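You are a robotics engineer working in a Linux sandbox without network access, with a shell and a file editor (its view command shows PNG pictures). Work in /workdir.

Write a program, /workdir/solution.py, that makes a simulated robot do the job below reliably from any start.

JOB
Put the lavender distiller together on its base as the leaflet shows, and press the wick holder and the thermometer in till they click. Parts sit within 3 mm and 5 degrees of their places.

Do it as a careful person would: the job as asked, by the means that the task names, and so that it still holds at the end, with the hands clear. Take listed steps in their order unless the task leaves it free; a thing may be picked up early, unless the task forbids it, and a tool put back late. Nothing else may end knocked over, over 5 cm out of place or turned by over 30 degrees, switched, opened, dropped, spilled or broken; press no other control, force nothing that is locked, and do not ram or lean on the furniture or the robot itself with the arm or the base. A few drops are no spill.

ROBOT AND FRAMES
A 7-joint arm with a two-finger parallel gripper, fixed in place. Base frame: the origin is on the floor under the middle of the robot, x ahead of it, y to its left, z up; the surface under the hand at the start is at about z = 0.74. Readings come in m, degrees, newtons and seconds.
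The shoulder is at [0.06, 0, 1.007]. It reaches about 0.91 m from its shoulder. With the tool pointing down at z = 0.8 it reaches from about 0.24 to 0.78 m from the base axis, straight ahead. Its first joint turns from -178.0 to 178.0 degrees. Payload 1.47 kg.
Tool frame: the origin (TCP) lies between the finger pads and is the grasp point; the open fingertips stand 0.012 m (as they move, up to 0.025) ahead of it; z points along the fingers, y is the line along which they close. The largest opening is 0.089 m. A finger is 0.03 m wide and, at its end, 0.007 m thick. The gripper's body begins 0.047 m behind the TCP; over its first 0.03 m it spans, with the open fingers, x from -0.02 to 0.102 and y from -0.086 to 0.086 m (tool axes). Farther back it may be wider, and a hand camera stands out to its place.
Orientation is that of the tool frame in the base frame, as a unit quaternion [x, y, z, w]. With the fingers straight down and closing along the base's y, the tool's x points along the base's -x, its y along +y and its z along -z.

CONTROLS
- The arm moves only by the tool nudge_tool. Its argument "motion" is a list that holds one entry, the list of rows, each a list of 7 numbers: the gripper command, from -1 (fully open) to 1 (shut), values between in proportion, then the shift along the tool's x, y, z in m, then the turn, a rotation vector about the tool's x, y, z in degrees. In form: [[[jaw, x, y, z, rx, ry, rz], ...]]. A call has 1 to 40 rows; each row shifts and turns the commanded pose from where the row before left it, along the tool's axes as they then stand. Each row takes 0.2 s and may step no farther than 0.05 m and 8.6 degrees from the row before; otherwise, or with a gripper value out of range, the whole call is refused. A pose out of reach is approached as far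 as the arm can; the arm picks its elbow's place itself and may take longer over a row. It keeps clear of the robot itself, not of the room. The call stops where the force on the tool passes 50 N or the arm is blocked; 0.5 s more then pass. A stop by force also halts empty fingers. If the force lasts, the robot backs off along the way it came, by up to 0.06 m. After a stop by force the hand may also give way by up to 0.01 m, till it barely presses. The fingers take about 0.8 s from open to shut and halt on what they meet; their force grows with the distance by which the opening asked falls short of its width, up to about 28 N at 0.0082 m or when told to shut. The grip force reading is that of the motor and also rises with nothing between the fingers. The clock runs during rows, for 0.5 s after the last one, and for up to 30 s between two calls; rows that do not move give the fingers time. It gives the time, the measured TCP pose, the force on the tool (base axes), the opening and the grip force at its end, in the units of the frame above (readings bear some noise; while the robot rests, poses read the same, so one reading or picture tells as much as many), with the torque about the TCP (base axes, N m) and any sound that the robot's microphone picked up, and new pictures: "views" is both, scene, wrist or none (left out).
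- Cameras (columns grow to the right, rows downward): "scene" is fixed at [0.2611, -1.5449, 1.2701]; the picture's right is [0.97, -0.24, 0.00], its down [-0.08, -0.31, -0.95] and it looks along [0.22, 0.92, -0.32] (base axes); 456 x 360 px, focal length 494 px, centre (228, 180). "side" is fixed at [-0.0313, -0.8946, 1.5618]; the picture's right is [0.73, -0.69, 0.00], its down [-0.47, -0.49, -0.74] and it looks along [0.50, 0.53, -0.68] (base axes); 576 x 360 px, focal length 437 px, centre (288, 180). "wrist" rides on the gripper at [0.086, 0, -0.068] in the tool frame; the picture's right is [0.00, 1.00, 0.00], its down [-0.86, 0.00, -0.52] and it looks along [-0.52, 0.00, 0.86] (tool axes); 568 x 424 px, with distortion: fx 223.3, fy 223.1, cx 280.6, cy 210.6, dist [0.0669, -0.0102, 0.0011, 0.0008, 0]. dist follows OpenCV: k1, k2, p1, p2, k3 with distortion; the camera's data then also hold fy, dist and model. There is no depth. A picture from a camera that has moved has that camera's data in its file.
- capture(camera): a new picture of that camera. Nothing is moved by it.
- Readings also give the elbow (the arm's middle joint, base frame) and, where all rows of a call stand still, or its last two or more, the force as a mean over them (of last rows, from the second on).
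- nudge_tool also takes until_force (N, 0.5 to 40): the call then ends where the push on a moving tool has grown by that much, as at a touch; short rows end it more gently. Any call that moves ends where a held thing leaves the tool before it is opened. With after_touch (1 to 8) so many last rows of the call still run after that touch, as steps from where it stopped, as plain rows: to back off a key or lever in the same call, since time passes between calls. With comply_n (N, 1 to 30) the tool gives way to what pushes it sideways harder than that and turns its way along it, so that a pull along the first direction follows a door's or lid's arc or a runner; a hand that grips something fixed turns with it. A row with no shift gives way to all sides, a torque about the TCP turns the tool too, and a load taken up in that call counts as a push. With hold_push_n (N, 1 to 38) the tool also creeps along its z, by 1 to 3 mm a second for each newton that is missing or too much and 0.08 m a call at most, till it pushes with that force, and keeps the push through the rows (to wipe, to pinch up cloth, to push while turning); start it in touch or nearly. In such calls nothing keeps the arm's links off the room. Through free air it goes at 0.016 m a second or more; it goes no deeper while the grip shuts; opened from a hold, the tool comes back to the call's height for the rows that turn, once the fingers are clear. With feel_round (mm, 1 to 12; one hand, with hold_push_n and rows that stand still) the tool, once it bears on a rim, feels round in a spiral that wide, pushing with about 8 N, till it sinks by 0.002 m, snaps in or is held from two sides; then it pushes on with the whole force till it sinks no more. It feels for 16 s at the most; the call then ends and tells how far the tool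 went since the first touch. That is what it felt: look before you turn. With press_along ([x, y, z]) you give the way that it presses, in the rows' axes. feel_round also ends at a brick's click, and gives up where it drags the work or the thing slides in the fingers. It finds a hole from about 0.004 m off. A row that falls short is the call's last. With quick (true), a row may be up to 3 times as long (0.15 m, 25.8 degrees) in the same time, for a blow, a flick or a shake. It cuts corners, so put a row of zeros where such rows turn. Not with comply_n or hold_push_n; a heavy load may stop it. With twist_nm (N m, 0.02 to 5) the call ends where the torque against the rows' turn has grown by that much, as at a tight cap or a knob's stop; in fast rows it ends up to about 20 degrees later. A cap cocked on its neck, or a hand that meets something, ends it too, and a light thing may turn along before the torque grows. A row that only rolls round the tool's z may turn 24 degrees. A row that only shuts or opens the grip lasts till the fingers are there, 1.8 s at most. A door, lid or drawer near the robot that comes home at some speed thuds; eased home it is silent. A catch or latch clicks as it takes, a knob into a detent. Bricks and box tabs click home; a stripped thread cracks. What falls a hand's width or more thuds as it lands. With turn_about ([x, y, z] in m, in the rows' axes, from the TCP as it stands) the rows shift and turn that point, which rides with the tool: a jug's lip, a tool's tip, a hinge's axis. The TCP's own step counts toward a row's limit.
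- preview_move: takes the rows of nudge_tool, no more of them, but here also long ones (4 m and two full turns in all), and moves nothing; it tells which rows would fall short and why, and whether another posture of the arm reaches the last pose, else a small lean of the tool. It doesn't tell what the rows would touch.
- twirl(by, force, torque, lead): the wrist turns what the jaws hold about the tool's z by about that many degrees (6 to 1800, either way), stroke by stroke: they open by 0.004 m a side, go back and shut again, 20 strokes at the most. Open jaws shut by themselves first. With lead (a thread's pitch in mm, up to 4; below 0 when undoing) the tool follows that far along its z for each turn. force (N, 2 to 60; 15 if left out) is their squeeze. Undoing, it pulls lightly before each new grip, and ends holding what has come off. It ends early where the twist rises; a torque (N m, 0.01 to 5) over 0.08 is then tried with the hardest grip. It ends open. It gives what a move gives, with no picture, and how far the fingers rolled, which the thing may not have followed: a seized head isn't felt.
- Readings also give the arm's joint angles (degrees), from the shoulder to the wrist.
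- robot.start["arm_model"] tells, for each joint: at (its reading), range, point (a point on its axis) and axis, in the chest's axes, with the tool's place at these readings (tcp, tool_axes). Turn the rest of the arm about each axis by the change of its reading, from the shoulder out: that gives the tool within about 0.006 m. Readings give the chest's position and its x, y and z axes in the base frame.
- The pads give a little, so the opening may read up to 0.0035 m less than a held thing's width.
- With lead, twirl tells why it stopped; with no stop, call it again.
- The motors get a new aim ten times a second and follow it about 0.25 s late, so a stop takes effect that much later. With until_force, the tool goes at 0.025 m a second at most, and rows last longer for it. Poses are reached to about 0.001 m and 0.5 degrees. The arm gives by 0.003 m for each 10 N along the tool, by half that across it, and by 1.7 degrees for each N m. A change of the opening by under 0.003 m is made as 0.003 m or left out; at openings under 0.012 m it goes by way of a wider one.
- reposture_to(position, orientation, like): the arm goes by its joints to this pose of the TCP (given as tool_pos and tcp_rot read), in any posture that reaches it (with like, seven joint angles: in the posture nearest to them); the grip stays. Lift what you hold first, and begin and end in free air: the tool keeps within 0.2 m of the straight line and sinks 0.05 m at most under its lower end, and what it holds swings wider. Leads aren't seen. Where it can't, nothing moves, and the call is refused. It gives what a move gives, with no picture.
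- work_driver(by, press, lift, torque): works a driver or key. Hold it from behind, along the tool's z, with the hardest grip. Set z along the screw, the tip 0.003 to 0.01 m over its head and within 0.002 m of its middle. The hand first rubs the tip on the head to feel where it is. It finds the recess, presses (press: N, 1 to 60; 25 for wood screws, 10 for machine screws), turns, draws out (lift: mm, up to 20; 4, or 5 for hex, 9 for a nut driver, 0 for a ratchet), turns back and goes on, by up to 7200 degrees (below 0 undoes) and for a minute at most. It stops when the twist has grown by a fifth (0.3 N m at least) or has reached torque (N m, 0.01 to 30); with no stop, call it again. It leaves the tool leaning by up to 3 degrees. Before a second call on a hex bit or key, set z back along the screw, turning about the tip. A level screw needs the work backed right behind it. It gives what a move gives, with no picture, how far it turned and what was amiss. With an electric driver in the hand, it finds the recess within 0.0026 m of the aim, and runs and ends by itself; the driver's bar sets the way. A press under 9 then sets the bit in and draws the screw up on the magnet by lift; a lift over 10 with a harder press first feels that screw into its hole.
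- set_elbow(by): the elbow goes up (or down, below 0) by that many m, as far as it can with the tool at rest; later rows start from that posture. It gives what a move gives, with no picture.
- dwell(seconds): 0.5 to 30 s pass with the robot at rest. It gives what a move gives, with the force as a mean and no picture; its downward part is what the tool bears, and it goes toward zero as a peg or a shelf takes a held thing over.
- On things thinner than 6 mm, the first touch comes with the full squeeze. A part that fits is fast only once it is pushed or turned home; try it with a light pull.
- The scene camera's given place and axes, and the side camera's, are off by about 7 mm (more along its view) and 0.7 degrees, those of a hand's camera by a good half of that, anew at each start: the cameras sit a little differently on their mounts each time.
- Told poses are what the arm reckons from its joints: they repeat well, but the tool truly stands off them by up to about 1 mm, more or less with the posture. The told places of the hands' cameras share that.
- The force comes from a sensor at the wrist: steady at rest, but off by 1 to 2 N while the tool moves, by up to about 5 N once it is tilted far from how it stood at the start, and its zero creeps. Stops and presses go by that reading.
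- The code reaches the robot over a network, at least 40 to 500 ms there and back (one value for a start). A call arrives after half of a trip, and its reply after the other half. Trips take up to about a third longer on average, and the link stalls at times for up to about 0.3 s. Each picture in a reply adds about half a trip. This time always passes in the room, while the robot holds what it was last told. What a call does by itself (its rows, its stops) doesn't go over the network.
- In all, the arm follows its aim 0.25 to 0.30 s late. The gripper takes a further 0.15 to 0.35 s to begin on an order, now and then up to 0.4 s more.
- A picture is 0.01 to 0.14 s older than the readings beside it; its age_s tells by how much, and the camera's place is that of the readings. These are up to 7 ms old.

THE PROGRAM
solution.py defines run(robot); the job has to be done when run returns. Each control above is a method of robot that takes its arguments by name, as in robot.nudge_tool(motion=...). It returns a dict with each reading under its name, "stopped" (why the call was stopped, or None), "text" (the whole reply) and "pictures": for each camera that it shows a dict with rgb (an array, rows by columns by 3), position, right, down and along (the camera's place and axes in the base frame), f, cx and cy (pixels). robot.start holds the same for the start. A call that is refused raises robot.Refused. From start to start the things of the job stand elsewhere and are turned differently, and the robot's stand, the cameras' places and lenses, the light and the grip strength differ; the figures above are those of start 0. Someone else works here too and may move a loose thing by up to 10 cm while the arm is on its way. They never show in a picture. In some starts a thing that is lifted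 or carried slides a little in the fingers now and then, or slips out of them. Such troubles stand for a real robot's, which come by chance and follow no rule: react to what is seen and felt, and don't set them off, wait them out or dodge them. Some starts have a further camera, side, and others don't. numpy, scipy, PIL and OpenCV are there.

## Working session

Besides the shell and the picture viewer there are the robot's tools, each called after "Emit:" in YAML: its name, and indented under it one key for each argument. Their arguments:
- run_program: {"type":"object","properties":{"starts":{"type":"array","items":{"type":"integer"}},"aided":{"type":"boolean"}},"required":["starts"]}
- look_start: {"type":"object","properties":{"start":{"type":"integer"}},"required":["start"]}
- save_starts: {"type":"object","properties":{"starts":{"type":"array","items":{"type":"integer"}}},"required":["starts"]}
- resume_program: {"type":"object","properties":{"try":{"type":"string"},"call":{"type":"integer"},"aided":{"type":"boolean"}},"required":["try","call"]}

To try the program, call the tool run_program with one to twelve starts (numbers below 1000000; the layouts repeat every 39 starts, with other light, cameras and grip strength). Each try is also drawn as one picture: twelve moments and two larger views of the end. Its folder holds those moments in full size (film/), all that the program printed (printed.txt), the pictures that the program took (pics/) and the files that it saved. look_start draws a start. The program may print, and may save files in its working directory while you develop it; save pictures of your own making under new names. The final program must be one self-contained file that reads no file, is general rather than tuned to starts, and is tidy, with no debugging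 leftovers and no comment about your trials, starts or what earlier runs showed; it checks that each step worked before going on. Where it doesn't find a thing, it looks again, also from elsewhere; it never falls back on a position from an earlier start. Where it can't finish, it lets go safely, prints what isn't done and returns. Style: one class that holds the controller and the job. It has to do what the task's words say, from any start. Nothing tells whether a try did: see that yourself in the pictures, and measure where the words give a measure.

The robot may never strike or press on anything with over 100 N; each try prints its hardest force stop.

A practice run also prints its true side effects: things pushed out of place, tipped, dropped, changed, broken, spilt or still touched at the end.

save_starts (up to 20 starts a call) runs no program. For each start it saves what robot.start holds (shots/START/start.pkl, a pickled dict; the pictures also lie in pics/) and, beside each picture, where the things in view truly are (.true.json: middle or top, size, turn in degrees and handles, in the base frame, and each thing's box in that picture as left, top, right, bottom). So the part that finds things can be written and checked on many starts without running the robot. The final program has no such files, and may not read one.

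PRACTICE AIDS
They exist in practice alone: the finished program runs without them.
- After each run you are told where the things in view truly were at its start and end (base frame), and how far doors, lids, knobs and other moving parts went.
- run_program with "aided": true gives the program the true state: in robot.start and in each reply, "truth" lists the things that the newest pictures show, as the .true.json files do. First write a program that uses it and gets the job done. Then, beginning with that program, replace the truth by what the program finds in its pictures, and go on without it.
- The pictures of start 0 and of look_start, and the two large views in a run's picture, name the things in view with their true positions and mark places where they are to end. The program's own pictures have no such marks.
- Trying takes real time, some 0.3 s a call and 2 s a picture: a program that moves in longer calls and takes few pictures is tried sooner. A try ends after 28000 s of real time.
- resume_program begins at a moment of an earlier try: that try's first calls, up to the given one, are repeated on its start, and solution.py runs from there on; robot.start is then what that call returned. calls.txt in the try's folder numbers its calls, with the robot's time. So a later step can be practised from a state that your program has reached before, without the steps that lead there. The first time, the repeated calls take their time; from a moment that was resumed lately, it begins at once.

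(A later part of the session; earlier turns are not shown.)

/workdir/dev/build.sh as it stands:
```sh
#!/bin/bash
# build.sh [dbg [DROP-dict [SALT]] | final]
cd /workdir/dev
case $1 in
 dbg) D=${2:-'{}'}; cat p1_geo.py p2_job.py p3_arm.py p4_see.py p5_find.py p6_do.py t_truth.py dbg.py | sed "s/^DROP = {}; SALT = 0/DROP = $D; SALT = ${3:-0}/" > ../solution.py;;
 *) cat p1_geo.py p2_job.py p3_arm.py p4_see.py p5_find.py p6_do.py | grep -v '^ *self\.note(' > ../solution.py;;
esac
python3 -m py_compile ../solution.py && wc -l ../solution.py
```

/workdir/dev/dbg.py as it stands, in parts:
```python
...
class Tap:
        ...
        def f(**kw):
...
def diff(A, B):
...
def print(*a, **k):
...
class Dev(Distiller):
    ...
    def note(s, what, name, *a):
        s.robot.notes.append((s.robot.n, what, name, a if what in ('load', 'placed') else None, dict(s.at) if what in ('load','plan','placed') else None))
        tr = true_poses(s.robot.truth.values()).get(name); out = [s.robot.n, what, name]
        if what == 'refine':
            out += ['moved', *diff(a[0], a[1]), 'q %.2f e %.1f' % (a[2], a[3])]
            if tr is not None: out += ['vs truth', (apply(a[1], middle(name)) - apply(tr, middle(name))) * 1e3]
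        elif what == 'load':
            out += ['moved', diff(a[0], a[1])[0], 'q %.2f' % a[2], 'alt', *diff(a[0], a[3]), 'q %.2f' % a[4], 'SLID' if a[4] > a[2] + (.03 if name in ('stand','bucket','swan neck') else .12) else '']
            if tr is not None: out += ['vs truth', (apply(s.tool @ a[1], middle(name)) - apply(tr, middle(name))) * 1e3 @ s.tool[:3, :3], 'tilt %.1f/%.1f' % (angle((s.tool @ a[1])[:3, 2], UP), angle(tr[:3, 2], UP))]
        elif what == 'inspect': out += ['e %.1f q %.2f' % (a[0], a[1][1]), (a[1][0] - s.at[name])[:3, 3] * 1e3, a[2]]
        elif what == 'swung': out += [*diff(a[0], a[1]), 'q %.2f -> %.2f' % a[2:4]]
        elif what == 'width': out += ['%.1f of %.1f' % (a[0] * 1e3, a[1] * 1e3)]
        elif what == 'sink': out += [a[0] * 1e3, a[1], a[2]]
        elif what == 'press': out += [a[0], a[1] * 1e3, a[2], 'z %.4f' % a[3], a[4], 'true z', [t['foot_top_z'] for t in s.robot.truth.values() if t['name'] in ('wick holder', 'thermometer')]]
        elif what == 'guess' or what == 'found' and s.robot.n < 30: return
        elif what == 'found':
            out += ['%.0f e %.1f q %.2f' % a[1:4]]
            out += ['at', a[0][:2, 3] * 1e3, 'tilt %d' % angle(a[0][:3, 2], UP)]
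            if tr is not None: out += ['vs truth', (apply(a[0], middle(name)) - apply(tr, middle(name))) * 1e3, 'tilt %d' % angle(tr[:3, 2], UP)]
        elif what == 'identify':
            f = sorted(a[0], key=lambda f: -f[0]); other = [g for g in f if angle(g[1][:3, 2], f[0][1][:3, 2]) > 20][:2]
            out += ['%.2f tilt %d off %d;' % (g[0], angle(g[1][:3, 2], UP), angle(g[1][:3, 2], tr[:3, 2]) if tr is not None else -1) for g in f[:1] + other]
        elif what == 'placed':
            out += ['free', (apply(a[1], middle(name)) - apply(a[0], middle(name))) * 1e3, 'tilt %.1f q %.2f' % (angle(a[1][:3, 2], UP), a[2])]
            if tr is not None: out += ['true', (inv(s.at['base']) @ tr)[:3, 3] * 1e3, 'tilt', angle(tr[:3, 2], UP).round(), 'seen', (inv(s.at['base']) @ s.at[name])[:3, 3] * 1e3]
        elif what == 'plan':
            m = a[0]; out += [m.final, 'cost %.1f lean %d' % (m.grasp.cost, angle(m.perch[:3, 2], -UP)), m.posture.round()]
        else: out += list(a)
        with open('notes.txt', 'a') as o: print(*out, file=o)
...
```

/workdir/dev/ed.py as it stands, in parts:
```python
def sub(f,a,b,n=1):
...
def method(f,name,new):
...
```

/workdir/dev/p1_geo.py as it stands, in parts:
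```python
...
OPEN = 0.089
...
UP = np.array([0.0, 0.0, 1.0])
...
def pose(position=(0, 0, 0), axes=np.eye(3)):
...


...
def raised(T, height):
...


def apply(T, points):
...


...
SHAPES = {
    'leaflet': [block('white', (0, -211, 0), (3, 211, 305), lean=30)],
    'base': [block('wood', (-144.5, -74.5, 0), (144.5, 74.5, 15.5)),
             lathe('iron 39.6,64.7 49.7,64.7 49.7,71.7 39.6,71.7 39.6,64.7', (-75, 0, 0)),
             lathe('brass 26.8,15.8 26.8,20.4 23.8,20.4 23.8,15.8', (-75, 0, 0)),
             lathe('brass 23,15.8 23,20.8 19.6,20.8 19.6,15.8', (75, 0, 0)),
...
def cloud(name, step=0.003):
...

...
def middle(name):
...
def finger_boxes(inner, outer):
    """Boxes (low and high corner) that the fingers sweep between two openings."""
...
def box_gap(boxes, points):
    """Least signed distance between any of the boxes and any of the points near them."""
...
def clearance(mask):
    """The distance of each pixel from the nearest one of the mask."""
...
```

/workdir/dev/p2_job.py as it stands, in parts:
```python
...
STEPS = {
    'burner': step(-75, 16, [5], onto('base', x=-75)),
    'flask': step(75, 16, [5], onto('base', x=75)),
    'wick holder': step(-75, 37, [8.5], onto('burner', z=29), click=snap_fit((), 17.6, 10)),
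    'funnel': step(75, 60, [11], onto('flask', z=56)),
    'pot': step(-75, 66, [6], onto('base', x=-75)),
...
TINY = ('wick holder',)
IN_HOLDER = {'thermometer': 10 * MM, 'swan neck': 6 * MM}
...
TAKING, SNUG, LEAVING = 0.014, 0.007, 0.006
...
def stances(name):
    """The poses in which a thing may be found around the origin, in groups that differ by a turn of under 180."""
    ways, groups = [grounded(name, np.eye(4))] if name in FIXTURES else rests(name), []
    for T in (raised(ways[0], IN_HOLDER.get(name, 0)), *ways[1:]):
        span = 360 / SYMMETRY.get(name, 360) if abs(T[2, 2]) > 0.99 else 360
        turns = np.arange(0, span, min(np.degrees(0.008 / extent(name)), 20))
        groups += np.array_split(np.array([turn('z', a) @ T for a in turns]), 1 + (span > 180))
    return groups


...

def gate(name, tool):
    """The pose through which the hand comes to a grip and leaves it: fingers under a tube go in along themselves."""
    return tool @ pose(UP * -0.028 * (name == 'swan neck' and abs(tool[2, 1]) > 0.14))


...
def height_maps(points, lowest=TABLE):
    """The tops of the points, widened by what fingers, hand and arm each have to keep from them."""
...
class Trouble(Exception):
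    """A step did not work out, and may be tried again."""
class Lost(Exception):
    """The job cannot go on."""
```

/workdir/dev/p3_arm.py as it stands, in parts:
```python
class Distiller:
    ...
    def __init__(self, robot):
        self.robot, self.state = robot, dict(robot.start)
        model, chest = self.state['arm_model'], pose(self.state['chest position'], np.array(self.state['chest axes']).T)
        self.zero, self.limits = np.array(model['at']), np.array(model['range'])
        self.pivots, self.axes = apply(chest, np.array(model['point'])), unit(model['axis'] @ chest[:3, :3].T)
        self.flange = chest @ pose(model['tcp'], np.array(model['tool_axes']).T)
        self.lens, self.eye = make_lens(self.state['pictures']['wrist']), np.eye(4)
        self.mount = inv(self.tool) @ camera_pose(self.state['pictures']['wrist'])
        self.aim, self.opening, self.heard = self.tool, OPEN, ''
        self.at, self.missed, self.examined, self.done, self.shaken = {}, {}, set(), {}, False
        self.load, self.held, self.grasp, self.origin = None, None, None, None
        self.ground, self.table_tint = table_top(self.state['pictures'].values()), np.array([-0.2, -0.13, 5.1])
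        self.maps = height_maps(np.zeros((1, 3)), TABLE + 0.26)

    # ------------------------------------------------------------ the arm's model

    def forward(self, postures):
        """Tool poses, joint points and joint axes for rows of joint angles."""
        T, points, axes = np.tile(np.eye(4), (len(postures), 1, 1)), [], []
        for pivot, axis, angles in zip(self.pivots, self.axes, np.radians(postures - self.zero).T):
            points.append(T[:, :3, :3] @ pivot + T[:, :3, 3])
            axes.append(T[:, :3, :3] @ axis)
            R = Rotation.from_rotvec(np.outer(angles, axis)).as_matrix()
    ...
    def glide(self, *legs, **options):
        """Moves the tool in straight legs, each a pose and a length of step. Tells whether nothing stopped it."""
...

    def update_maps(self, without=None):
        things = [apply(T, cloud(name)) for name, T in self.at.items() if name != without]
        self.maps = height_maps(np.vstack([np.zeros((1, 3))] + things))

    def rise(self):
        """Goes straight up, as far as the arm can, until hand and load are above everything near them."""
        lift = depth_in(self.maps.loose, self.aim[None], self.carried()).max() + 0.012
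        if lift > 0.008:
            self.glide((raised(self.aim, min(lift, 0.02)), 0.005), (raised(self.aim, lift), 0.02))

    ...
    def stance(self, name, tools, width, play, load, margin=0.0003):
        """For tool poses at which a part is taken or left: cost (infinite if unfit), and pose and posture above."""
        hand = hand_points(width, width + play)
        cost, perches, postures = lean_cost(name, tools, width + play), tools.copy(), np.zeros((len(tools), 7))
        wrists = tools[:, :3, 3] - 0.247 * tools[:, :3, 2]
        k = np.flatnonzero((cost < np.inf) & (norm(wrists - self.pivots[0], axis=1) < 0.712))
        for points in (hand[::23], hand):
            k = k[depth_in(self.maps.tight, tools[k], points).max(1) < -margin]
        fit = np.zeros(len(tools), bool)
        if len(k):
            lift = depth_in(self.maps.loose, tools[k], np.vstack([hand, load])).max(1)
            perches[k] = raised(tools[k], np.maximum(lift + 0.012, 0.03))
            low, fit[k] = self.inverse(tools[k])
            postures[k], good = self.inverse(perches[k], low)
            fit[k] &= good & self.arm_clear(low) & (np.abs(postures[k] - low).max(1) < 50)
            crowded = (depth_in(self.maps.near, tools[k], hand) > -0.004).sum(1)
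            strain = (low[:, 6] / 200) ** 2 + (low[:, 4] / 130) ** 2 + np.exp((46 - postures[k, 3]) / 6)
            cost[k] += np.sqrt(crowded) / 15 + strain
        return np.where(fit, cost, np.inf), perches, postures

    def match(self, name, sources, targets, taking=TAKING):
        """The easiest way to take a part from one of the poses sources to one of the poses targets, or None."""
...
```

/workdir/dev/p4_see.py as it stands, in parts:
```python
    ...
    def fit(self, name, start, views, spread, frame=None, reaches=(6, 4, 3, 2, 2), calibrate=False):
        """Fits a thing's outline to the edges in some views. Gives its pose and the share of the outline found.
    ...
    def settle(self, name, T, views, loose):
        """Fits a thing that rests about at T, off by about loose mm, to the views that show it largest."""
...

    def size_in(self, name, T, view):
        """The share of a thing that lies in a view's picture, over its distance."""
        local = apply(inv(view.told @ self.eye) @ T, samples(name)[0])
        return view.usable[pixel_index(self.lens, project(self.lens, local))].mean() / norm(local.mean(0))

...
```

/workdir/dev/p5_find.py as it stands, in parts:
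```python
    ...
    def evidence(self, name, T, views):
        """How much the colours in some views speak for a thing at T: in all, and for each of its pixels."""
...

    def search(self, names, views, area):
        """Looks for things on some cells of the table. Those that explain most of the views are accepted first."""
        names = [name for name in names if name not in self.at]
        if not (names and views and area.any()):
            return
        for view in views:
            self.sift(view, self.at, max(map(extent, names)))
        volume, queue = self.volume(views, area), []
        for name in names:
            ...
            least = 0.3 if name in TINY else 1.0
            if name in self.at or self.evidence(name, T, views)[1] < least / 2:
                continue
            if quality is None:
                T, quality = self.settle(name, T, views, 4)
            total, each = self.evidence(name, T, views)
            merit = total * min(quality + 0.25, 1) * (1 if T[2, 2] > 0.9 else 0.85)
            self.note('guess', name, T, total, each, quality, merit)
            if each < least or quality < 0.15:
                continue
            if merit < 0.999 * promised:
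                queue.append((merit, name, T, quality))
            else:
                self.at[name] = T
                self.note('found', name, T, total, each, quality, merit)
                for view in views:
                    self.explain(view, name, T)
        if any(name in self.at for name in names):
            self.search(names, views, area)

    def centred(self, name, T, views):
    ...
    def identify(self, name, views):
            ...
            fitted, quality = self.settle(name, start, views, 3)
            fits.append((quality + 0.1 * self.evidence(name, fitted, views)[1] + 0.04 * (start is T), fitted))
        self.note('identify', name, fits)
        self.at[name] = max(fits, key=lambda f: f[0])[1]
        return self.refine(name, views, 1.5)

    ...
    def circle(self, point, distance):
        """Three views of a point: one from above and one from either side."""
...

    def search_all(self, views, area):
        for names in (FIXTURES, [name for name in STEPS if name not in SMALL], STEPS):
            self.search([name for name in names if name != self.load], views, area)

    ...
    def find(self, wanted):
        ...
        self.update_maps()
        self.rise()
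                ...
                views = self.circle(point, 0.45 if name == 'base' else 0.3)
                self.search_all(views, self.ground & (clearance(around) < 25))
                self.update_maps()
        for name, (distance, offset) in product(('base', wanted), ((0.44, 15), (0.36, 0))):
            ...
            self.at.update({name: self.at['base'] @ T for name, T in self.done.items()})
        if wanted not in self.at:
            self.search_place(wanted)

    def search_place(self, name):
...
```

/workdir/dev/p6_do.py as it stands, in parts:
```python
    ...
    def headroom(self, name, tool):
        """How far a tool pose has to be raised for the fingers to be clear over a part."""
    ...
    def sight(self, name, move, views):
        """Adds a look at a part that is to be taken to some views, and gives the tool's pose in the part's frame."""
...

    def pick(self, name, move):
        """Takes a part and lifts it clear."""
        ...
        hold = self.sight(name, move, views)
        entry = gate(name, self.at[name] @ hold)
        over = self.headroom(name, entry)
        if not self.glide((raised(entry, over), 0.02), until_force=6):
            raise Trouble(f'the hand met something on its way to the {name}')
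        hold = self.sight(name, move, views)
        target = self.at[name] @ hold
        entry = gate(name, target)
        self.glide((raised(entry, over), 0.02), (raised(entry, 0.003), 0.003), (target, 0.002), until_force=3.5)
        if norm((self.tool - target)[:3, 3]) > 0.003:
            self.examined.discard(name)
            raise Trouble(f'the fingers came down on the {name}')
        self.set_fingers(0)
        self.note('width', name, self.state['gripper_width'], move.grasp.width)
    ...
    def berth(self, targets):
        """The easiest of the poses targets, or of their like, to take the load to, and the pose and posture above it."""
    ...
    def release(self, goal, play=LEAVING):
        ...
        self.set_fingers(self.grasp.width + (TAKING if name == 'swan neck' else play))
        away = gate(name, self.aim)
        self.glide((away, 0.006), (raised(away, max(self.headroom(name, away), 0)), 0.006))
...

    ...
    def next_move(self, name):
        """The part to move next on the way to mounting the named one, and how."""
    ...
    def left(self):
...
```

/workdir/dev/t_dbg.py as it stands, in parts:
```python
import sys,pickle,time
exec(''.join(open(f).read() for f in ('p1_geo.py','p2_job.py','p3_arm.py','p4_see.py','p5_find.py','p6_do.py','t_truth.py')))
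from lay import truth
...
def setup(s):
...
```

```bash
cd /workdir; sed -n '72,86p' runs/017_start2/trace.txt | cut -c1-190; awk '($1>=66 && $1<=90)' runs/017_start2/notes.txt | cut -c1-170; cat dev/t_tr.py; cd dev; python3 t_tr.py 017_start2 72 86 "spirit burner"
```

```text
72 capture t=0.0 real=0.7 p=None w=None F=None q=None   
73 nudge_tool t=142.0 real=1.4 p=[0.5999, 0.1713, 0.7698] w=0.0568 F=[-0.2, -0.1, -0.3] q=[24.1, 52.4, 0.5, 71.4, -17.3, 81.1, -29.1] 3.5  
74 nudge_tool t=144.1 real=1.3 p=[0.5999, 0.1713, 0.7701] w=0.0439 F=[-0.2, -0.1, -0.2] q=[24.1, 52.4, 0.5, 71.5, -17.3, 81.1, -29.1]   
75 nudge_tool t=146.9 real=1.6 p=[0.5995, 0.1708, 0.9017] w=0.0439 F=[-0.1, -0.1, -1.2] q=[24.6, 44.0, 0.6, 64.2, -17.0, 96.2, -33.2]   
76 capture t=0.0 real=0.9 p=None w=None F=None q=None   
77 reposture_to t=150.0 real=2.3 p=[0.5994, 0.1707, 0.9514] w=0.0439 F=[0.1, -0.1, -1.2] q=[25.0, 43.5, 0.4, 57.1, -17.1, 103.7, -35.3]   
78 reposture_to t=152.5 real=2.5 p=[0.6148, 0.3179, 0.9228] w=0.0439 F=[0.2, -0.1, -0.7] q=[33.1, 31.3, 1.7, 83.5, -17.5, 61.1, -19.6]   
79 reposture_to t=154.3 real=1.1 p=[0.5376, 0.4511, 0.9451] w=0.0439 F=[-0.3, 0.1, -0.8] q=[41.4, 19.0, 2.2, 109.9, -17.2, 18.7, -4.1]   
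80 reposture_to t=156.0 real=1.2 p=[0.3892, 0.5055, 1.0075] w=0.0439 F=[0.2, 0.1, 0.0] q=[50.2, 6.6, 3.0, 136.6, -13.5, -23.9, 8.8]   
81 reposture_to t=157.6 real=0.9 p=[0.3886, 0.5062, 0.899] w=0.0238 F=[0.0, 0.0, 0.5] q=[52.9, 24.2, 1.5, 137.0, -7.2, -42.0, 1.9]  the held thing left the tool; the commanded pose is now th
82 nudge_tool t=159.5 real=0.9 p=[0.3887, 0.5062, 0.899] w=0.0888 F=[0.0, 0.0, 0.5] q=[52.9, 24.2, 1.5, 137.0, -7.2, -42.0, 1.9]   thud, thud
83 reposture_to t=161.1 real=1.3 p=[0.3891, 0.4945, 0.9114] w=0.0888 F=[-0.1, 0.2, 0.5] q=[54.8, 12.6, 0.5, 133.6, -5.2, -9.3, 2.1]   
84 reposture_to t=162.8 real=1.1 p=[0.355, 0.4535, 0.9429] w=0.0888 F=[0.0, 0.2, 0.1] q=[53.4, 0.9, 3.5, 129.8, 0.3, 24.1, -0.3]   
85 capture t=0.0 real=0.7 p=None w=None F=None q=None   
86 reposture_to t=164.8 real=0.8 p=[0.3649, 0.513, 0.9469] w=0.0888 F=[0.1, 0.1, 0.0] q=[57.3, 17.1, 2.7, 101.9, -2.9, 49.7, -31.1]   
66 identify burner 1.09 tilt 179 off 0; 0.84 tilt 136 off 43; 0.81 tilt 135 off 44;
66 refine burner moved [-0.1  0.  -0.4] [-0.  -0.1 -0. ] q 0.73 e 3.4 vs truth [ 0.   0.2 -1. ]
66 plan burner False cost 3.3 lean 29 [ 25.  45.   0.  63. -17.  97. -33.]
70 refine burner moved [ 0.2 -1.1 -0.3] [ 0.2 -0.1  0. ] q 0.75 e 3.4 vs truth [ 0.2 -0.8 -1.3]
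72 refine burner moved [-0.5 -0.9  0.1] [ 0.1 -0.   0. ] q 0.79 e 2.5 vs truth [-0.3 -1.7 -1.2]
74 width burner 43.9 of 43.2
76 load burner moved [-0.1  0.2 -0.7] q 0.49 alt [-0.3  0.2 -0.9] [ 0.1 -0.7 -0.1] q 0.57  vs truth [-0.6 -0.4  2.6] tilt 179.9/179.0
76 swung burner [0.3 0.5 0.3] [-0.2  0.2 -0. ] q 0.49 -> 0.58
import pickle,sys,numpy as np
run,a,b,nm=sys.argv[1:5]
st,log=pickle.load(open(f'../runs/{run}/log.pkl','rb'))
log=[l for l in log if not isinstance(l[2],str)]; p=None
for n in range(int(a),int(b)+1):
    name,kw,r=log[n-1]; p=r.get('tool_pos',p)
    t=[t for t in r.get('truth') or [] if nm in t['name']]
    print(n,name[:6],r.get('time'),r.get('tool_pos'),r.get('gripper_width'),r.get('grasp_force'),r.get('ft_force'),[(x['centre'],'rel',np.round((np.array(x['centre'])-(p or 0))*1e3).tolist(),x['tilt'],x['yaw']) for x in t],r.get('heard',''),(r.get('stopped') or '')[:70])
72 captur None None None None None [([0.597, 0.168, 0.754], 'rel', [597.0, 168.0, 754.0], 180, 105.0)]  
73 nudge_ 142.0 [0.5999, 0.1713, 0.7698] 0.0568 0.1 [-0.2, -0.1, -0.3] [([0.597, 0.168, 0.754], 'rel', [-3.0, -3.0, -16.0], 180, 105.0)]  
74 nudge_ 144.1 [0.5999, 0.1713, 0.7701] 0.0439 28.0 [-0.2, -0.1, -0.2] [([0.598, 0.167, 0.755], 'rel', [-2.0, -4.0, -15.0], 179, 105.0)]  
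75 nudge_ 146.9 [0.5995, 0.1708, 0.9017] 0.0439 27.5 [-0.1, -0.1, -1.2] [([0.598, 0.167, 0.886], 'rel', [-2.0, -4.0, -16.0], 179, 105.0)]  
76 captur None None None None None [([0.598, 0.167, 0.887], 'rel', [-2.0, -4.0, -15.0], 179, 105.0)]  
77 repost 150.0 [0.5994, 0.1707, 0.9514] 0.0439 27.7 [0.1, -0.1, -1.2] [([0.598, 0.167, 0.936], 'rel', [-1.0, -4.0, -15.0], 179, 105.0)]  
78 repost 152.5 [0.6148, 0.3179, 0.9228] 0.0439 27.7 [0.2, -0.1, -0.7] [([0.62, 0.319, 0.908], 'rel', [5.0, 1.0, -15.0], 150, 113.0)]  
79 repost 154.3 [0.5376, 0.4511, 0.9451] 0.0439 27.3 [-0.3, 0.1, -0.8] [([0.547, 0.459, 0.934], 'rel', [9.0, 8.0, -11.0], 119, 126.0)]  
80 repost 156.0 [0.3892, 0.5055, 1.0075] 0.0439 27.3 [0.2, 0.1, 0.0] [([0.398, 0.519, 1.003], 'rel', [9.0, 14.0, -5.0], 90, 151.0)]  
81 repost 157.6 [0.3886, 0.5062, 0.899] 0.0238 2.4 [0.0, 0.0, 0.5] [([0.209, 0.319, 0.442], 'rel', [-180.0, -187.0, -457.0], 45, 175.0)] thud the held thing left the tool; the commanded pose is now the measured o
82 nudge_ 159.5 [0.3887, 0.5062, 0.899] 0.0888 0.0 [0.0, 0.0, 0.5] [([0.238, 0.323, 0.014], 'rel', [-151.0, -183.0, -885.0], 0, -168.0)] thud, thud 
83 repost 161.1 [0.3891, 0.4945, 0.9114] 0.0888 0.0 [-0.1, 0.2, 0.5] [([0.238, 0.323, 0.014], 'rel', [-151.0, -172.0, -897.0], 0, -168.0)]  
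84 repost 162.8 [0.355, 0.4535, 0.9429] 0.0888 0.0 [0.0, 0.2, 0.1] [([0.238, 0.323, 0.014], 'rel', [-117.0, -130.0, -929.0], 0, -168.0)]  
85 captur None None None None None [([0.238, 0.323, 0.014], 'rel', [-117.0, -130.0, -929.0], 0, -168.0)]  
86 repost 164.8 [0.3649, 0.513, 0.9469] 0.0888 0.1 [0.1, 0.1, 0.0] [([0.238, 0.323, 0.014], 'rel', [-127.0, -190.0, -933.0], 0, -168.0)]  
```

```bash
cd /workdir/dev; export OMP_NUM_THREADS=1; cat > /tmp/e.py <<'E'
exec(open('ed.py').read())
s=open('p2_job.py').read(); i=s.index('def gate('); j=s.index('# -------',i)
open('p2_job.py','w').write(s[:i]+'''def gate(name, T, tool, opening):
    """The pose from which the hand slides in to a grip along its fingers, where the part bars the way from above."""
    fingers, points = finger_boxes(opening, opening), apply(T, cloud(name))
    least = min(box_gap(fingers, apply(inv(tool), points)) - 0.001, 0.002)
    for back in np.arange(0, 0.07, 0.015):
        entry = tool @ pose(UP * -back)
        if all(box_gap(fingers, apply(inv(raised(entry, h)), points)) > least for h in np.arange(0, 0.1, 0.005)):
            return entry @ pose(UP * -0.01 * (back > 0))
    return entry


'''+s[j:])
sub('p2_job.py',"""    for T in (raised(ways[0], IN_HOLDER.get(name, 0)), *ways[1:]):""","""    on_rack = [raised(ways[1], SHAPES['rack'][0].points[1, 2])] if name == 'thermometer' else []
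    for T in (raised(ways[0], IN_HOLDER.get(name, 0)), *ways[1:], *on_rack):""")
sub('p6_do.py',"""        entry = gate(name, self.at[name] @ hold)
        over = self.headroom(name, entry)
        if not self.glide((raised(entry, over), 0.02), until_force=6):
            raise Trouble(f'the hand met something on its way to the {name}')
        hold = self.sight(name, move, views)
        target = self.at[name] @ hold
        entry = gate(name, target)
        self.glide((raised(entry, over), 0.02), (raised(entry, 0.003), 0.003), (target, 0.002), until_force=3.5)
        if norm((self.tool - target)[:3, 3]) > 0.003:
            self.examined.discard(name)
            raise Trouble(f'the fingers came down on the {name}')
""","""        entry = gate(name, self.at[name], self.at[name] @ hold, self.opening)
        over = self.headroom(name, entry)
        level = raised(entry, max((self.aim - entry)[2, 3], over))
        if not self.glide((level, 0.02), (raised(entry, over), 0.02), until_force=6):
            self.give_up(name, move, f'the hand met something on its way to the {name}')
        hold = self.sight(name, move, views)
        target = self.at[name] @ hold
        entry = gate(name, self.at[name], target, self.opening)
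        above = raised(entry, self.headroom(name, entry))
        self.glide((above, 0.02), (raised(entry, 0.003), 0.003), (target, 0.002), until_force=3.5)
        if norm((self.tool - target)[:3, 3]) > 0.003:
            self.give_up(name, move, f'the fingers came down on the {name}', entry)
""")
sub('p6_do.py',"""            self.examined.discard(name)
            raise Trouble(f'the fingers missed the {name}')
""","""            self.give_up(name, move, f'the fingers missed the {name}', entry)
""")
sub('p6_do.py',"""    def pick(self, name, move):""",'''    def give_up(self, name, move, reason, entry=None):
        """Backs out of a grip that failed, and keeps it from being tried again soon."""
        self.failed.append(move.source @ move.hold)
        self.examined.discard(name)
        if entry is not None:
            self.glide((raised(entry, max((self.aim - entry)[2, 3], 0)), 0.006))
        raise Trouble(reason)

    def pick(self, name, move):''')
sub('p6_do.py',"away = gate(name, self.aim)","away = gate(name, self.at[name], self.aim, self.opening)")
sub('p3_arm.py',"self.load, self.held, self.grasp, self.origin = None, None, None, None","self.load, self.held, self.grasp, self.origin, self.failed = None, None, None, None, []")
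sub('p3_arm.py',"""            cost[k] += np.sqrt(crowded) / 15 + strain
""","""            cost[k] += np.sqrt(crowded) / 15 + strain
            for failed in self.failed:
                cost[k] += 1.5 * (norm((tools[k] - failed)[:, :3] * [1, 1, 1, 20], axis=(1, 2)) < 0.9)
""")
method('p3_arm.py','update_maps','''
    def update_maps(self, without=None):
        """Maps the things. The next part, while it is not known for sure, may also be stuck over its place."""
        things = [apply(T, cloud(name)) for name, T in self.at.items() if name != without]
        for name in self.left()[:1]:
            if self.done and name not in (*self.examined, without, self.load):
                things.append(apply(raised(self.goal(name), 0.03), cloud(name)))
        self.maps = height_maps(np.vstack([np.zeros((1, 3))] + things))
''')
sub('p5_find.py',"def search(self, names, views, area):","def search(self, names, views, area, least_share=0.15):")
sub('p5_find.py',"if each < least or quality < 0.15:","if each < least or quality < least_share:")
sub('p5_find.py',"            self.search(names, views, area)\n","            self.search(names, views, area, least_share)\n")
sub('p5_find.py',"def search_all(self, views, area):","def search_all(self, views, area, least_share=0.15):")
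sub('p5_find.py',"name != self.load], views, area)","name != self.load], views, area, least_share)")
sub('p5_find.py',"""                self.search_all(views, self.ground & (clearance(around) < 25))
""","""                self.search_all(views, self.ground & (clearance(around) < 25), 0.28)
                if name == wanted and name not in self.at and not base_moved:
                    self.search_place(name, point)
""")
sub('p5_find.py',"""        if wanted not in self.at:
            self.search_place(wanted)
""","""        if wanted not in self.at:
            raise Lost(f'the {wanted} is nowhere to be seen')
""")
method('p5_find.py','search_place','''
    def search_place(self, name, point):
        """Looks whether a part that was missed at a point sits in its own place, or is caught on a rim above that."""
        goal = self.goal(name)
        if norm(goal[:2, 3] - point[:2]) < 0.2:
            views = self.circle(apply(goal, middle(name)), 0.24)
            starts = raised([goal] * (len(STEPS[name].rims) + 1), [0, *STEPS[name].rims])
            fits = [self.loosened(name, *self.settle(name, start, views, 4), views) for start in starts]
            T, quality = max(fits, key=lambda f: f[1])
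            self.note('place', name, T, quality, self.evidence(name, T, views)[1], goal)
            if quality > 0.45 and self.evidence(name, T, views)[1] > 0.3:
                self.at[name] = T
                self.examined.add(name)
''')
sub('p5_find.py',"""        self.at[name] = max(fits, key=lambda f: f[0])[1]
""","""        self.at[name] = self.loosened(name, *max(fits, key=lambda f: f[0])[1:], views)[0]
""")
sub('p5_find.py',"0.04 * (start is T), fitted))","0.04 * (start is T), fitted, quality))")
sub('p4_see.py',"""    def size_in(self""",'''    def loosened(self, name, T, quality, views):
        """A better fit than a poor one, if the thing turns out to lean on something."""
        if quality < 0.65 and name not in TINY:
            free, better = self.fit(name, T, views, (4, 4, 4, 8, 8, 8), None, (8, 7, 6, 5, 4, 3, 2, 2))
            self.note('swung', name, T, free, quality, better)
            if better > quality + 0.12:
                return free, better
        return T, quality

    def size_in(self''')
sub('dbg.py',"        elif what == 'swung':","        elif what == 'place': out += ['q %.2f e %.1f' % a[1:3], *diff(a[3], a[0])]\n        elif what == 'swung':")
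E
python3 /tmp/e.py; cat t_id.py; cat > t_gate.py <<'E'
exec(open('t_dbg.py').read())
for s in map(int,sys.argv[1:]):
    D=setup(s); out=[]
    for n in STEPS:
        for k in range(5):
            part,m=D.next_move(n); T=D.at[part]; t=time.process_time()
            g1=gate(part,T,T@m.hold,min(m.opening,OPEN)); dt=time.process_time()-t
            D.load=part; D.held=inv(m.hold); D.grasp=m.grasp; D.state['joint angles']=m.posture; D.at.pop(part); D.update_maps()
            g,p,q=D.berth(m.targets); D.load=None; D.at[part]=g
            g2=gate(part,g,g@m.hold,m.grasp.width+(TAKING if part=='swan neck' else LEAVING))
            a,b=norm((g1-T@m.hold)[:3,3])*1e3,norm((g2-g@m.hold)[:3,3])*1e3
            if a or b: out.append('%s %.0f/%.0f (%.2fs)'%(part,a,b,dt))
            if m.final and part==n: D.done[n]=None; break
    print(s,out,flush=True)
E
(python3 t_gate.py 0 1 7 12 19 22 24 26 > /tmp/g1.txt &) ; python3 t_gate.py 35 38 3 4 5 6 8 9; sleep 5; cat /tmp/g1.txt
```

```text
exec(open('t_log.py').read().split("if __name__")[0])
import re
for run in sys.argv[1:]:
    D,log=opened(run); notes,eye,ground=pickle.load(open(f'../runs/{run}/notes.pkl','rb')); D.eye=eye; D.ground=ground
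    caps=[k+1 for k,l in enumerate(log) if l[0]=='capture']
    for line in open(f'../runs/{run}/notes.txt'):
        m=re.match(r'(\d+) identify (\D+) \d',line)
        if not m: continue
        n,name=int(m[1]),m[2]
        views=[view_at(D,log,c) for c in [c for c in caps if c<=n][-3:]]
        nxt=[x for x in notes if x[0]>=n and name in x[4]]
        if not nxt: continue
        D.at=dict(nxt[0][4]); T0=D.at[name]; rng=np.random.default_rng(0)
        for k in range(3):
            if k:
                rest=rests(name)[rng.integers(len(rests(name)))]; b=cloud(name).mean(0)
                D.at[name]=pose([*(apply(T0,b)[:2]+rng.normal(0,.004,2)),apply(T0,cloud(name))[:,2].min()])@turn('z',rng.uniform(0,360) if name in SMALL else heading(T0[:3,2])+180)@shifted(rest,apply(rest,b)*[-1,-1,0])
            def note(w,_,*a):
                if w=='identify':
                    f=sorted(a[0],key=lambda f:-f[0]); o=[g for g in f if angle(g[1][:3,2],f[0][1][:3,2])>20][:1]
                    print(run,n,name,k,[(round(float(g[0]),2),int(heading(g[1][:3,2])),int(angle(g[1][:3,2],UP))) for g in f[:1]+o],end=' ')
            D.note=note; t=time.process_time(); ok=D.identify(name,views); print(ok,(apply(D.at[name],middle(name))*1e3).round(),'%.1fs'%(time.process_time()-t))
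35 []
38 []
3 []
4 []
5 []
6 []
8 []
9 []
0 []
1 []
7 ['swan neck 25/25 (0.00s)']
12 []
19 []
```

```bash
cd /workdir/dev; sleep 20; cat /tmp/g1.txt | tail -3; ./build.sh dbg "{'*': 1, 'burner': .4, 'flask': .5, 'wick holder': .3, 'funnel': .6, 'pot': .5}" 2
```

```text
22 []
24 []
26 ['swan neck 25/25 (0.00s)']
1836 ../solution.py
```

Emit:
run_program:
  starts: [3,6,9,10]
  aided: true

```text
start 3: the program ran to its end; ended at 1735 s after 900 calls; force stops 0; side effects: alembic worm on the floor; alembic neck on the floor; alembic neck was dropped, not set down; alembic worm was dropped, not set down; alembic bucket was dropped, not set down; alembic stand was dropped, not set down; picture: runs/018_start3/film.png
truly, at the start (base frame, m): distiller base middle [0.481, 0.417, 0.776], turned 129.0 degrees; spirit burner middle [0.193, 0.568, 0.754], turned -48.0 degrees; oil flask middle [0.36, 0.34, 0.768], turned -108.0 degrees; small funnel middle [0.377, 0.144, 0.755], turned -140.0 degrees; cooler stand middle [0.773, 0.164, 0.791], turned 59.0 degrees; copper pot middle [0.358, 0.626, 0.782], turned -43.0 degrees; sieve plate middle [0.208, 0.472, 0.75], turned 152.0 degrees; copper column middle [0.289, 0.407, 0.776], turned -30.0 degrees; lavender basket middle [0.202, 0.693, 0.768], turned -45.0 degrees; onion helmet middle [0.115, 0.73, 0.775], turned -62.0 degrees; cooling bucket middle [0.571, 0.127, 0.779], turned 173.0 degrees; copper worm middle [0.453, 0.077, 0.797], turned -93.0 degrees; bucket lid middle [0.68, 0.027, 0.751], turned -156.0 degrees; swan neck middle [0.573, -0.014, 0.8], turned -45.0 degrees; wick holder middle [0.288, 0.223, 0.749], turned -160.0 degrees; thermometer middle [0.403, 0.205, 0.776],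 turned -45.0 degrees
truly, at the end (base frame, m): distiller base middle [0.481, 0.417, 0.776], turned 129.0 degrees; spirit burner middle [0.529, 0.359, 0.77], turned -82.0 degrees; oil flask middle [0.434, 0.475, 0.784], turned -100.0 degrees; small funnel middle [0.434, 0.476, 0.815], turned -118.0 degrees; cooler stand middle [0.434, 0.476, 0.807], turned 9.0 degrees; copper pot middle [0.528, 0.359, 0.848], turned -63.0 degrees; sieve plate middle [0.445, 0.427, 0.766], turned 116.0 degrees; copper column middle [0.288, 0.407, 0.776], turned -30.0 degrees; lavender basket middle [-0.038, 0.614, 0.768], turned -7.0 degrees; onion helmet middle [0.223, 0.637, 0.769], turned -49.0 degrees; cooling bucket middle [0.552, 0.167, 0.779], turned 172.0 degrees; copper worm middle [0.09, -0.584, 0.027], turned 128.0 degrees; bucket lid middle [0.68, 0.026, 0.751], turned -160.0 degrees; swan neck middle [0.238, -0.055, 0.036], turned -10.0 degrees; wick holder middle [0.529, 0.359, 0.789], turned 87.0 degrees; thermometer middle [0.381, 0.231, 0.766], turned -147.0 degrees
LOST DBG ABORT the sieve cannot be taken as it seems to lie -> table mode
LOST the worm is nowhere to be seen
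LOST the swan neck is nowhere to be seen
Not done: sieve, bucket, column, worm, basket, lid, helmet, swan neck, thermometer
calls 900 pics 286 real 1603 cpu 422 sim 1735.4 eye [2.  4.  3.9] [ 0.  -0.1  0. ]

start 6: the program ran to its end; ended at 622 s after 345 calls; force stops 0; side effects: none; picture: runs/018_start6/film.png
truly, at the start (base frame, m): distiller base middle [0.505, 0.286, 0.776], turned -48.0 degrees; spirit burner middle [0.213, 0.453, 0.754], turned -6.0 degrees; oil flask middle [0.478, 0.058, 0.768], turned 155.0 degrees; small funnel middle [0.355, 0.134, 0.755], turned -92.0 degrees; cooler stand middle [0.742, 0.121, 0.791], turned 137.0 degrees; copper pot middle [0.464, 0.587, 0.782], turned 47.0 degrees; sieve plate middle [0.284, 0.218, 0.75], turned 79.0 degrees; copper column middle [0.263, 0.381, 0.776], turned -2.0 degrees; lavender basket middle [0.326, 0.476, 0.768], turned -165.0 degrees; onion helmet middle [0.365, 0.68, 0.775], turned 63.0 degrees; cooling bucket middle [0.625, 0.055, 0.779], turned 90.0 degrees; copper worm middle [0.568, 0.411, 0.797], turned 62.0 degrees; bucket lid middle [0.866, -0.024, 0.751], turned -100.0 degrees; swan neck middle [0.644, -0.085, 0.8], turned -45.0 degrees; wick holder middle [0.279, 0.518, 0.749], turned -135.0 degrees; thermometer middle [0.474, 0.134, 0.776], turned -45.0 degrees
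truly, at the end (base frame, m): distiller base middle [0.505, 0.286, 0.776], turned -48.0 degrees; spirit burner middle [0.455, 0.341, 0.77], turned -20.0 degrees; oil flask middle [0.558, 0.232, 0.785], turned 177.0 degrees; small funnel middle [0.56, 0.233, 0.816], turned -99.0 degrees; cooler stand middle [0.584, 0.25, 0.795], turned -53.0 degrees; copper pot middle [0.454, 0.341, 0.848], turned 29.0 degrees; sieve plate middle [0.284, 0.218, 0.75], turned 79.0 degrees; copper column middle [0.263, 0.381, 0.776], turned -2.0 degrees; lavender basket middle [0.398, 0.432, 0.768], turned -170.0 degrees; onion helmet middle [0.365, 0.68, 0.775], turned 63.0 degrees; cooling bucket middle [0.629, 0.05, 0.779], turned 87.0 degrees; copper worm middle [0.568, 0.411, 0.797], turned 62.0 degrees; bucket lid middle [0.866, -0.024, 0.751], turned -100.0 degrees; swan neck middle [0.644, -0.085, 0.8], turned -45.0 degrees; wick holder middle [0.455, 0.341, 0.789], turned 91.0 degrees; thermometer middle [0.474, 0.134, 0.776], turned -45.0 degrees
LOST DBG ABORT the stand cannot be set down as it is held -> table mode
LOST DBG ABORT the stand cannot be set down as it is held
LOST DBG ABORT the stand cannot be set down as it is held
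LOST DBG ABORT the stand cannot be set down as it is held
LOST DBG ABORT the stand cannot be set down as it is held
LOST DBG ABORT the stand cannot be set down as it is held
LOST DBG ABORT the stand cannot be set down as it is held
LOST DBG ABORT the stand cannot be set down as it is held
LOST DBG ABORT the stand cannot be set down as it is held
LOST DBG ABORT the stand cannot be set down as it is held
Not done: stand, sieve, bucket, column, worm, basket, lid, helmet, swan neck, thermometer
calls 345 pics 92 real 518 cpu 71 sim 622.1 eye [-1.9  3.  -0.7] [-0.3  0.1 -0.4]

start 9: the program ran to its end; ended at 1537 s after 828 calls; force stops 0; side effects: alembic helmet on the floor; alembic pot was dropped, not set down; alembic worm was dropped, not set down; alembic helmet was dropped, not set down; alembic burner was dropped, not set down; picture: runs/018_start9/film.png
truly, at the start (base frame, m): distiller base middle [0.538, 0.39, 0.776], turned -49.0 degrees; spirit burner middle [0.437, 0.15, 0.754], turned 31.0 degrees; oil flask middle [0.509, 0.119, 0.768], turned -3.0 degrees; small funnel middle [0.335, 0.418, 0.755], turned 66.0 degrees; cooler stand middle [0.747, 0.267, 0.791], turned -76.0 degrees; copper pot middle [0.363, 0.574, 0.782], turned -90.0 degrees; sieve plate middle [0.207, 0.388, 0.75], turned 27.0 degrees; copper column middle [0.275, 0.318, 0.776], turned 139.0 degrees; lavender basket middle [0.248, 0.469, 0.768], turned -84.0 degrees; onion helmet middle [0.2, 0.684, 0.775], turned 129.0 degrees; cooling bucket middle [0.656, 0.164, 0.779], turned -51.0 degrees; copper worm middle [0.356, 0.236, 0.797], turned 15.0 degrees; bucket lid middle [0.798, 0.108, 0.751], turned 32.0 degrees; swan neck middle [0.644, -0.014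, 0.8], turned -45.0 degrees; wick holder middle [0.415, 0.337, 0.749], turned 124.0 degrees; thermometer middle [0.474, 0.205, 0.776], turned -45.0 degrees
truly, at the end (base frame, m): distiller base middle [0.538, 0.39, 0.776], turned -49.0 degrees; spirit burner middle [0.49, 0.447, 0.77], turned 64.0 degrees; oil flask middle [0.588, 0.333, 0.784], turned 8.0 degrees; small funnel middle [0.724, 0.439, 0.751], turned 147.0 degrees; cooler stand middle [0.587, 0.333, 0.807], turned -169.0 degrees; copper pot middle [0.489, 0.447, 0.848], turned -107.0 degrees; sieve plate middle [0.488, 0.446, 0.889], turned 6.0 degrees; copper column middle [0.488, 0.447, 0.918], turned 119.0 degrees; lavender basket middle [0.486, 0.447, 0.934], turned 142.0 degrees; onion helmet middle [-0.07, 0.97, 0.038], turned -13.0 degrees; cooling bucket middle [0.587, 0.333, 0.891], turned -24.0 degrees; copper worm middle [0.587, 0.332, 0.896], turned 29.0 degrees; bucket lid middle [0.587, 0.332, 0.935], turned 53.0 degrees; swan neck middle [0.609, 0.019, 0.791], turned -43.0 degrees; wick holder middle [0.49, 0.447, 0.789], turned 139.0 degrees; thermometer middle [0.474, 0.205, 0.776], turned -54.0 degrees
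LOST the helmet is nowhere to be seen -> table mode
Not done: helmet, swan neck, thermometer
calls 828 pics 259 real 1269 cpu 154 sim 1536.4 eye [ 0.8  4.1 -1. ] [-0.1 -0.1 -0.2]

start 10: the program ran to its end; ended at 1794 s after 914 calls; force stops 0; side effects: alembic lid was dropped, not set down; alembic column was dropped, not set down; alembic neck was dropped, not set down; alembic helmet was dropped, not set down; alembic worm was dropped, not set down; alembic bucket was dropped, not set down; picture: runs/018_start10/film.png
truly, at the start (base frame, m): distiller base middle [0.732, 0.076, 0.776], turned 162.0 degrees; spirit burner middle [0.665, 0.247, 0.754], turned 24.0 degrees; oil flask middle [0.398, -0.167, 0.768], turned -36.0 degrees; small funnel middle [0.376, 0.047, 0.755], turned 92.0 degrees; cooler stand middle [0.653, -0.197, 0.791], turned 163.0 degrees; copper pot middle [0.574, 0.428, 0.782], turned 178.0 degrees; sieve plate middle [0.381, 0.355, 0.75], turned -59.0 degrees; copper column middle [0.476, 0.295, 0.776], turned -99.0 degrees; lavender basket middle [0.748, 0.447, 0.768], turned -180.0 degrees; onion helmet middle [0.425, 0.454, 0.775], turned -162.0 degrees; cooling bucket middle [0.502, -0.192, 0.779], turned 71.0 degrees; copper worm middle [0.398, 0.182, 0.797], turned -98.0 degrees; bucket lid middle [0.587, -0.44, 0.751], turned -111.0 degrees; swan neck middle [0.395, -0.315, 0.8], turned -90.0 degrees; wick holder middle [0.517, 0.22, 0.749], turned -34.0 degrees; thermometer middle [0.43, -0.04, 0.776], turned -90.0 degrees
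truly, at the end (base frame, m): distiller base middle [0.732, 0.076, 0.776], turned 162.0 degrees; spirit burner middle [0.804, 0.053, 0.77], turned 18.0 degrees; oil flask middle [0.66, 0.1, 0.784], turned -7.0 degrees; small funnel middle [0.66, 0.1, 0.815], turned 102.0 degrees; cooler stand middle [0.557, -0.097, 0.791], turned 62.0 degrees; copper pot middle [0.803, 0.052, 0.848], turned 127.0 degrees; sieve plate middle [0.38, 0.355, 0.75], turned -52.0 degrees; copper column middle [0.472, 0.291, 0.776], turned -94.0 degrees; lavender basket middle [0.765, 0.427, 0.768], turned 170.0 degrees; onion helmet middle [0.424, 0.454, 0.775], turned -157.0 degrees; cooling bucket middle [0.507, -0.189, 0.779], turned 74.0 degrees; copper worm middle [0.339, 0.298, 0.766], turned -156.0 degrees; bucket lid middle [0.586, -0.442, 0.751], turned -124.0 degrees; swan neck middle [0.392, -0.315, 0.807], turned -94.0 degrees; wick holder middle [0.804, 0.053, 0.789], turned -61.0 degrees; thermometer middle [0.359, -0.245, 0.746], turned 149.0 degrees
LOST DBG ABORT there is no free patch on the table -> table mode
LOST DBG ABORT the thermometer cannot be taken as it seems to lie
Not done: stand, sieve, bucket, column, worm, basket, lid, helmet, swan neck, thermometer
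calls 914 pics 292 real 1433 cpu 185 sim 1793.7 eye [-0.3  2.7  3.6] [-0.3 -0.4  0.2]
```

```bash
cd /workdir; f(){ grep -E "^##|found|plan|gone| place " runs/$1/notes.txt | grep -v "slipped" | sed -E 's/ cost [0-9.]+//; s/\[[ 0-9.-]{25,}\]$//; s/vs truth/vs/; s/ +/ /g' | cut -c1-115 | uniq; }; echo S6; f 018_start6 | tail -n +8 | head -30; echo S3; f 018_start3 | tail -n +12 | head -75
```

```text
S6
110 found basket 12741 e 2.9 q 0.75 at [398.4 432.4] tilt 0 vs [ 0.3 0.4 -0.1] tilt 0
110 plan wick holder False lean 0 
128 plan wick holder False lean 66 
152 plan wick holder True lean 0 
185 plan funnel True lean 0 
204 plan pot True lean 8 
223 plan stand True lean 0 
## DROP stand n 236 h 130 speed 0.03 at [557.5 180.7] base dist 118
255 found stand 19501 e 1.8 q 0.32 at [669.1 219.1] tilt 78 vs [-4.2 -1.1 -3. ] tilt 81
263 plan stand True lean 66 
## the stand does not go in
## the stand cannot be set down as it is held
## LOST DBG ABORT the stand cannot be set down as it is held -> table mode
## the stand cannot be set down as it is held
## LOST DBG ABORT the stand cannot be set down as it is held
## the stand cannot be set down as it is held
## LOST DBG ABORT the stand cannot be set down as it is held
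## the stand cannot be set down as it is held
## LOST DBG ABORT the stand cannot be set down as it is held
## the stand cannot be set down as it is held
## LOST DBG ABORT the stand cannot be set down as it is held
## the stand cannot be set down as it is held
## LOST DBG ABORT the stand cannot be set down as it is held
## the stand cannot be set down as it is held
## LOST DBG ABORT the stand cannot be set down as it is held
## the stand cannot be set down as it is held
## LOST DBG ABORT the stand cannot be set down as it is held
## the stand cannot be set down as it is held
## LOST DBG ABORT the stand cannot be set down as it is held
## the stand cannot be set down as it is held
S3
## the stand moved
237 found stand 28736 e 3.1 q 0.61 at [764. 225.9] tilt 0 vs [ 0.6 -2.1 -0.7] tilt 0
245 plan stand True lean 15 
## DROP stand n 256 h 181 speed 0.03 at [311. 497.] base dist 189
275 found stand 29554 e 2.9 q 0.84 at [200.7 563.6] tilt 75 vs [ 1.8 -0.7 1.3] tilt 76
283 plan stand True lean 15 
314 plan sieve True lean 16 
## DROP sieve n 327 h 170 speed 0.03 at [451.6 405.6] base dist 31
347 found sieve 4639 e 2.3 q 0.88 at [444.8 425.8] tilt 0 vs [-0.2 -1.2 -0.2] tilt 0
## the sieve cannot be taken as it seems to lie
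368 found sieve 4377 e 2.3 q 0.81 at [444.7 425.8] tilt 0 vs [-0.3 -1.2 -0.2] tilt 0
## the sieve cannot be taken as it seems to lie
389 found sieve 4630 e 2.3 q 0.82 at [444.6 425.8] tilt 0 vs [-0.4 -1.2 -0.2] tilt 0
## the sieve cannot be taken as it seems to lie
410 found sieve 4597 e 2.3 q 0.80 at [444.8 425.8] tilt 0 vs [-0.2 -1.2 -0.2] tilt 0
## the sieve cannot be taken as it seems to lie
431 found sieve 4468 e 2.3 q 0.86 at [444.9 425.7] tilt 0 vs [-0.1 -1.3 -0.1] tilt 0
## LOST DBG ABORT the sieve cannot be taken as it seems to lie -> table mode
452 found sieve 4451 e 2.3 q 0.79 at [444.8 425.6] tilt 0 vs [-0.2 -1.4 -0.3] tilt 0
452 plan bucket True lean 0 
## DROP bucket n 463 h 130 speed 0 at [561.2 163. ] base dist 265
473 found bucket 50812 e 2.8 q 0.65 at [551. 164.9] tilt 0 vs [ 0.2 -1.2 0.4] tilt 0
481 plan bucket True lean 0 
## table ok bucket
499 plan column True lean 0 
## DROP column n 509 h 129 speed 0 at [289.3 405.9] base dist 192
518 found column 21575 e 2.7 q 0.65 at [287.7 405.9] tilt 0 vs [-0.2 -1.3 0.2] tilt 0
525 plan column True lean 0 
## table ok column
543 plan worm True lean 0 
## DROP worm n 554 h 131 speed 0 at [453.4 75.5] base dist 341
571 place worm q 0.15 e -0.0 [ 0. -0.1 18. ] [ -0.6 -0.3 103. ]
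## LOST the worm is nowhere to be seen
607 plan basket True lean 8 
## DROP basket n 619 h 130 speed 0 at [202.1 689.3] base dist 391
629 found basket 11911 e 2.9 q 0.71 at [204. 691.3] tilt 0 vs [ 0.1 -0.8 0.2] tilt 0
638 plan basket True lean 8 
## table ok basket
657 plan lid True lean 0 
## DROP lid n 668 h 130 speed 0 at [680.5 24.7] base dist 439
678 found lid 34043 e 3.5 q 0.87 at [679.9 23.7] tilt 0 vs [-0.1 -2.3 0.3] tilt 0
687 plan lid True lean 0 
## table ok lid
706 plan helmet True lean 15 
## DROP helmet n 718 h 131 speed 0 at [115.6 723.4] base dist 478
731 found helmet 27984 e 2.9 q 0.55 at [251.1 641.5] tilt 126 vs [-0.4 -1.1 0.9] tilt 127
741 plan basket False lean 8 
## the basket is not where it was
754 found basket 12198 e 2.9 q 0.75 at [225.9 702.9] tilt 0 vs [ 0.9 -1.1 0.3] tilt 0
754 plan basket False lean 8 
772 plan helmet True lean 67 
## table ok helmet
793 plan swan neck True lean 14 
## DROP swan neck n 807 h 131 speed 0 at [569.4 -10. ] base dist 435
## LOST the swan neck is nowhere to be seen
852 plan thermometer True lean 0 
## DROP thermometer n 862 h 131 speed 0 at [403.9 203.9] base dist 225
871 found thermometer 3554 e 2.8 q 0.76 at [395.1 209.4] tilt 92 vs [ 0.2 -1. 0.4] tilt 89
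879 plan thermometer True lean 21 
## table ok thermometer
## Not done: sieve, bucket, column, worm, basket, lid, helmet, swan neck, thermometer
## calls 900 pics 286 real 1603 cpu 422 sim 1735.4 eye [2. 4. 3.9] [ 0. -0.1 0. ]
```

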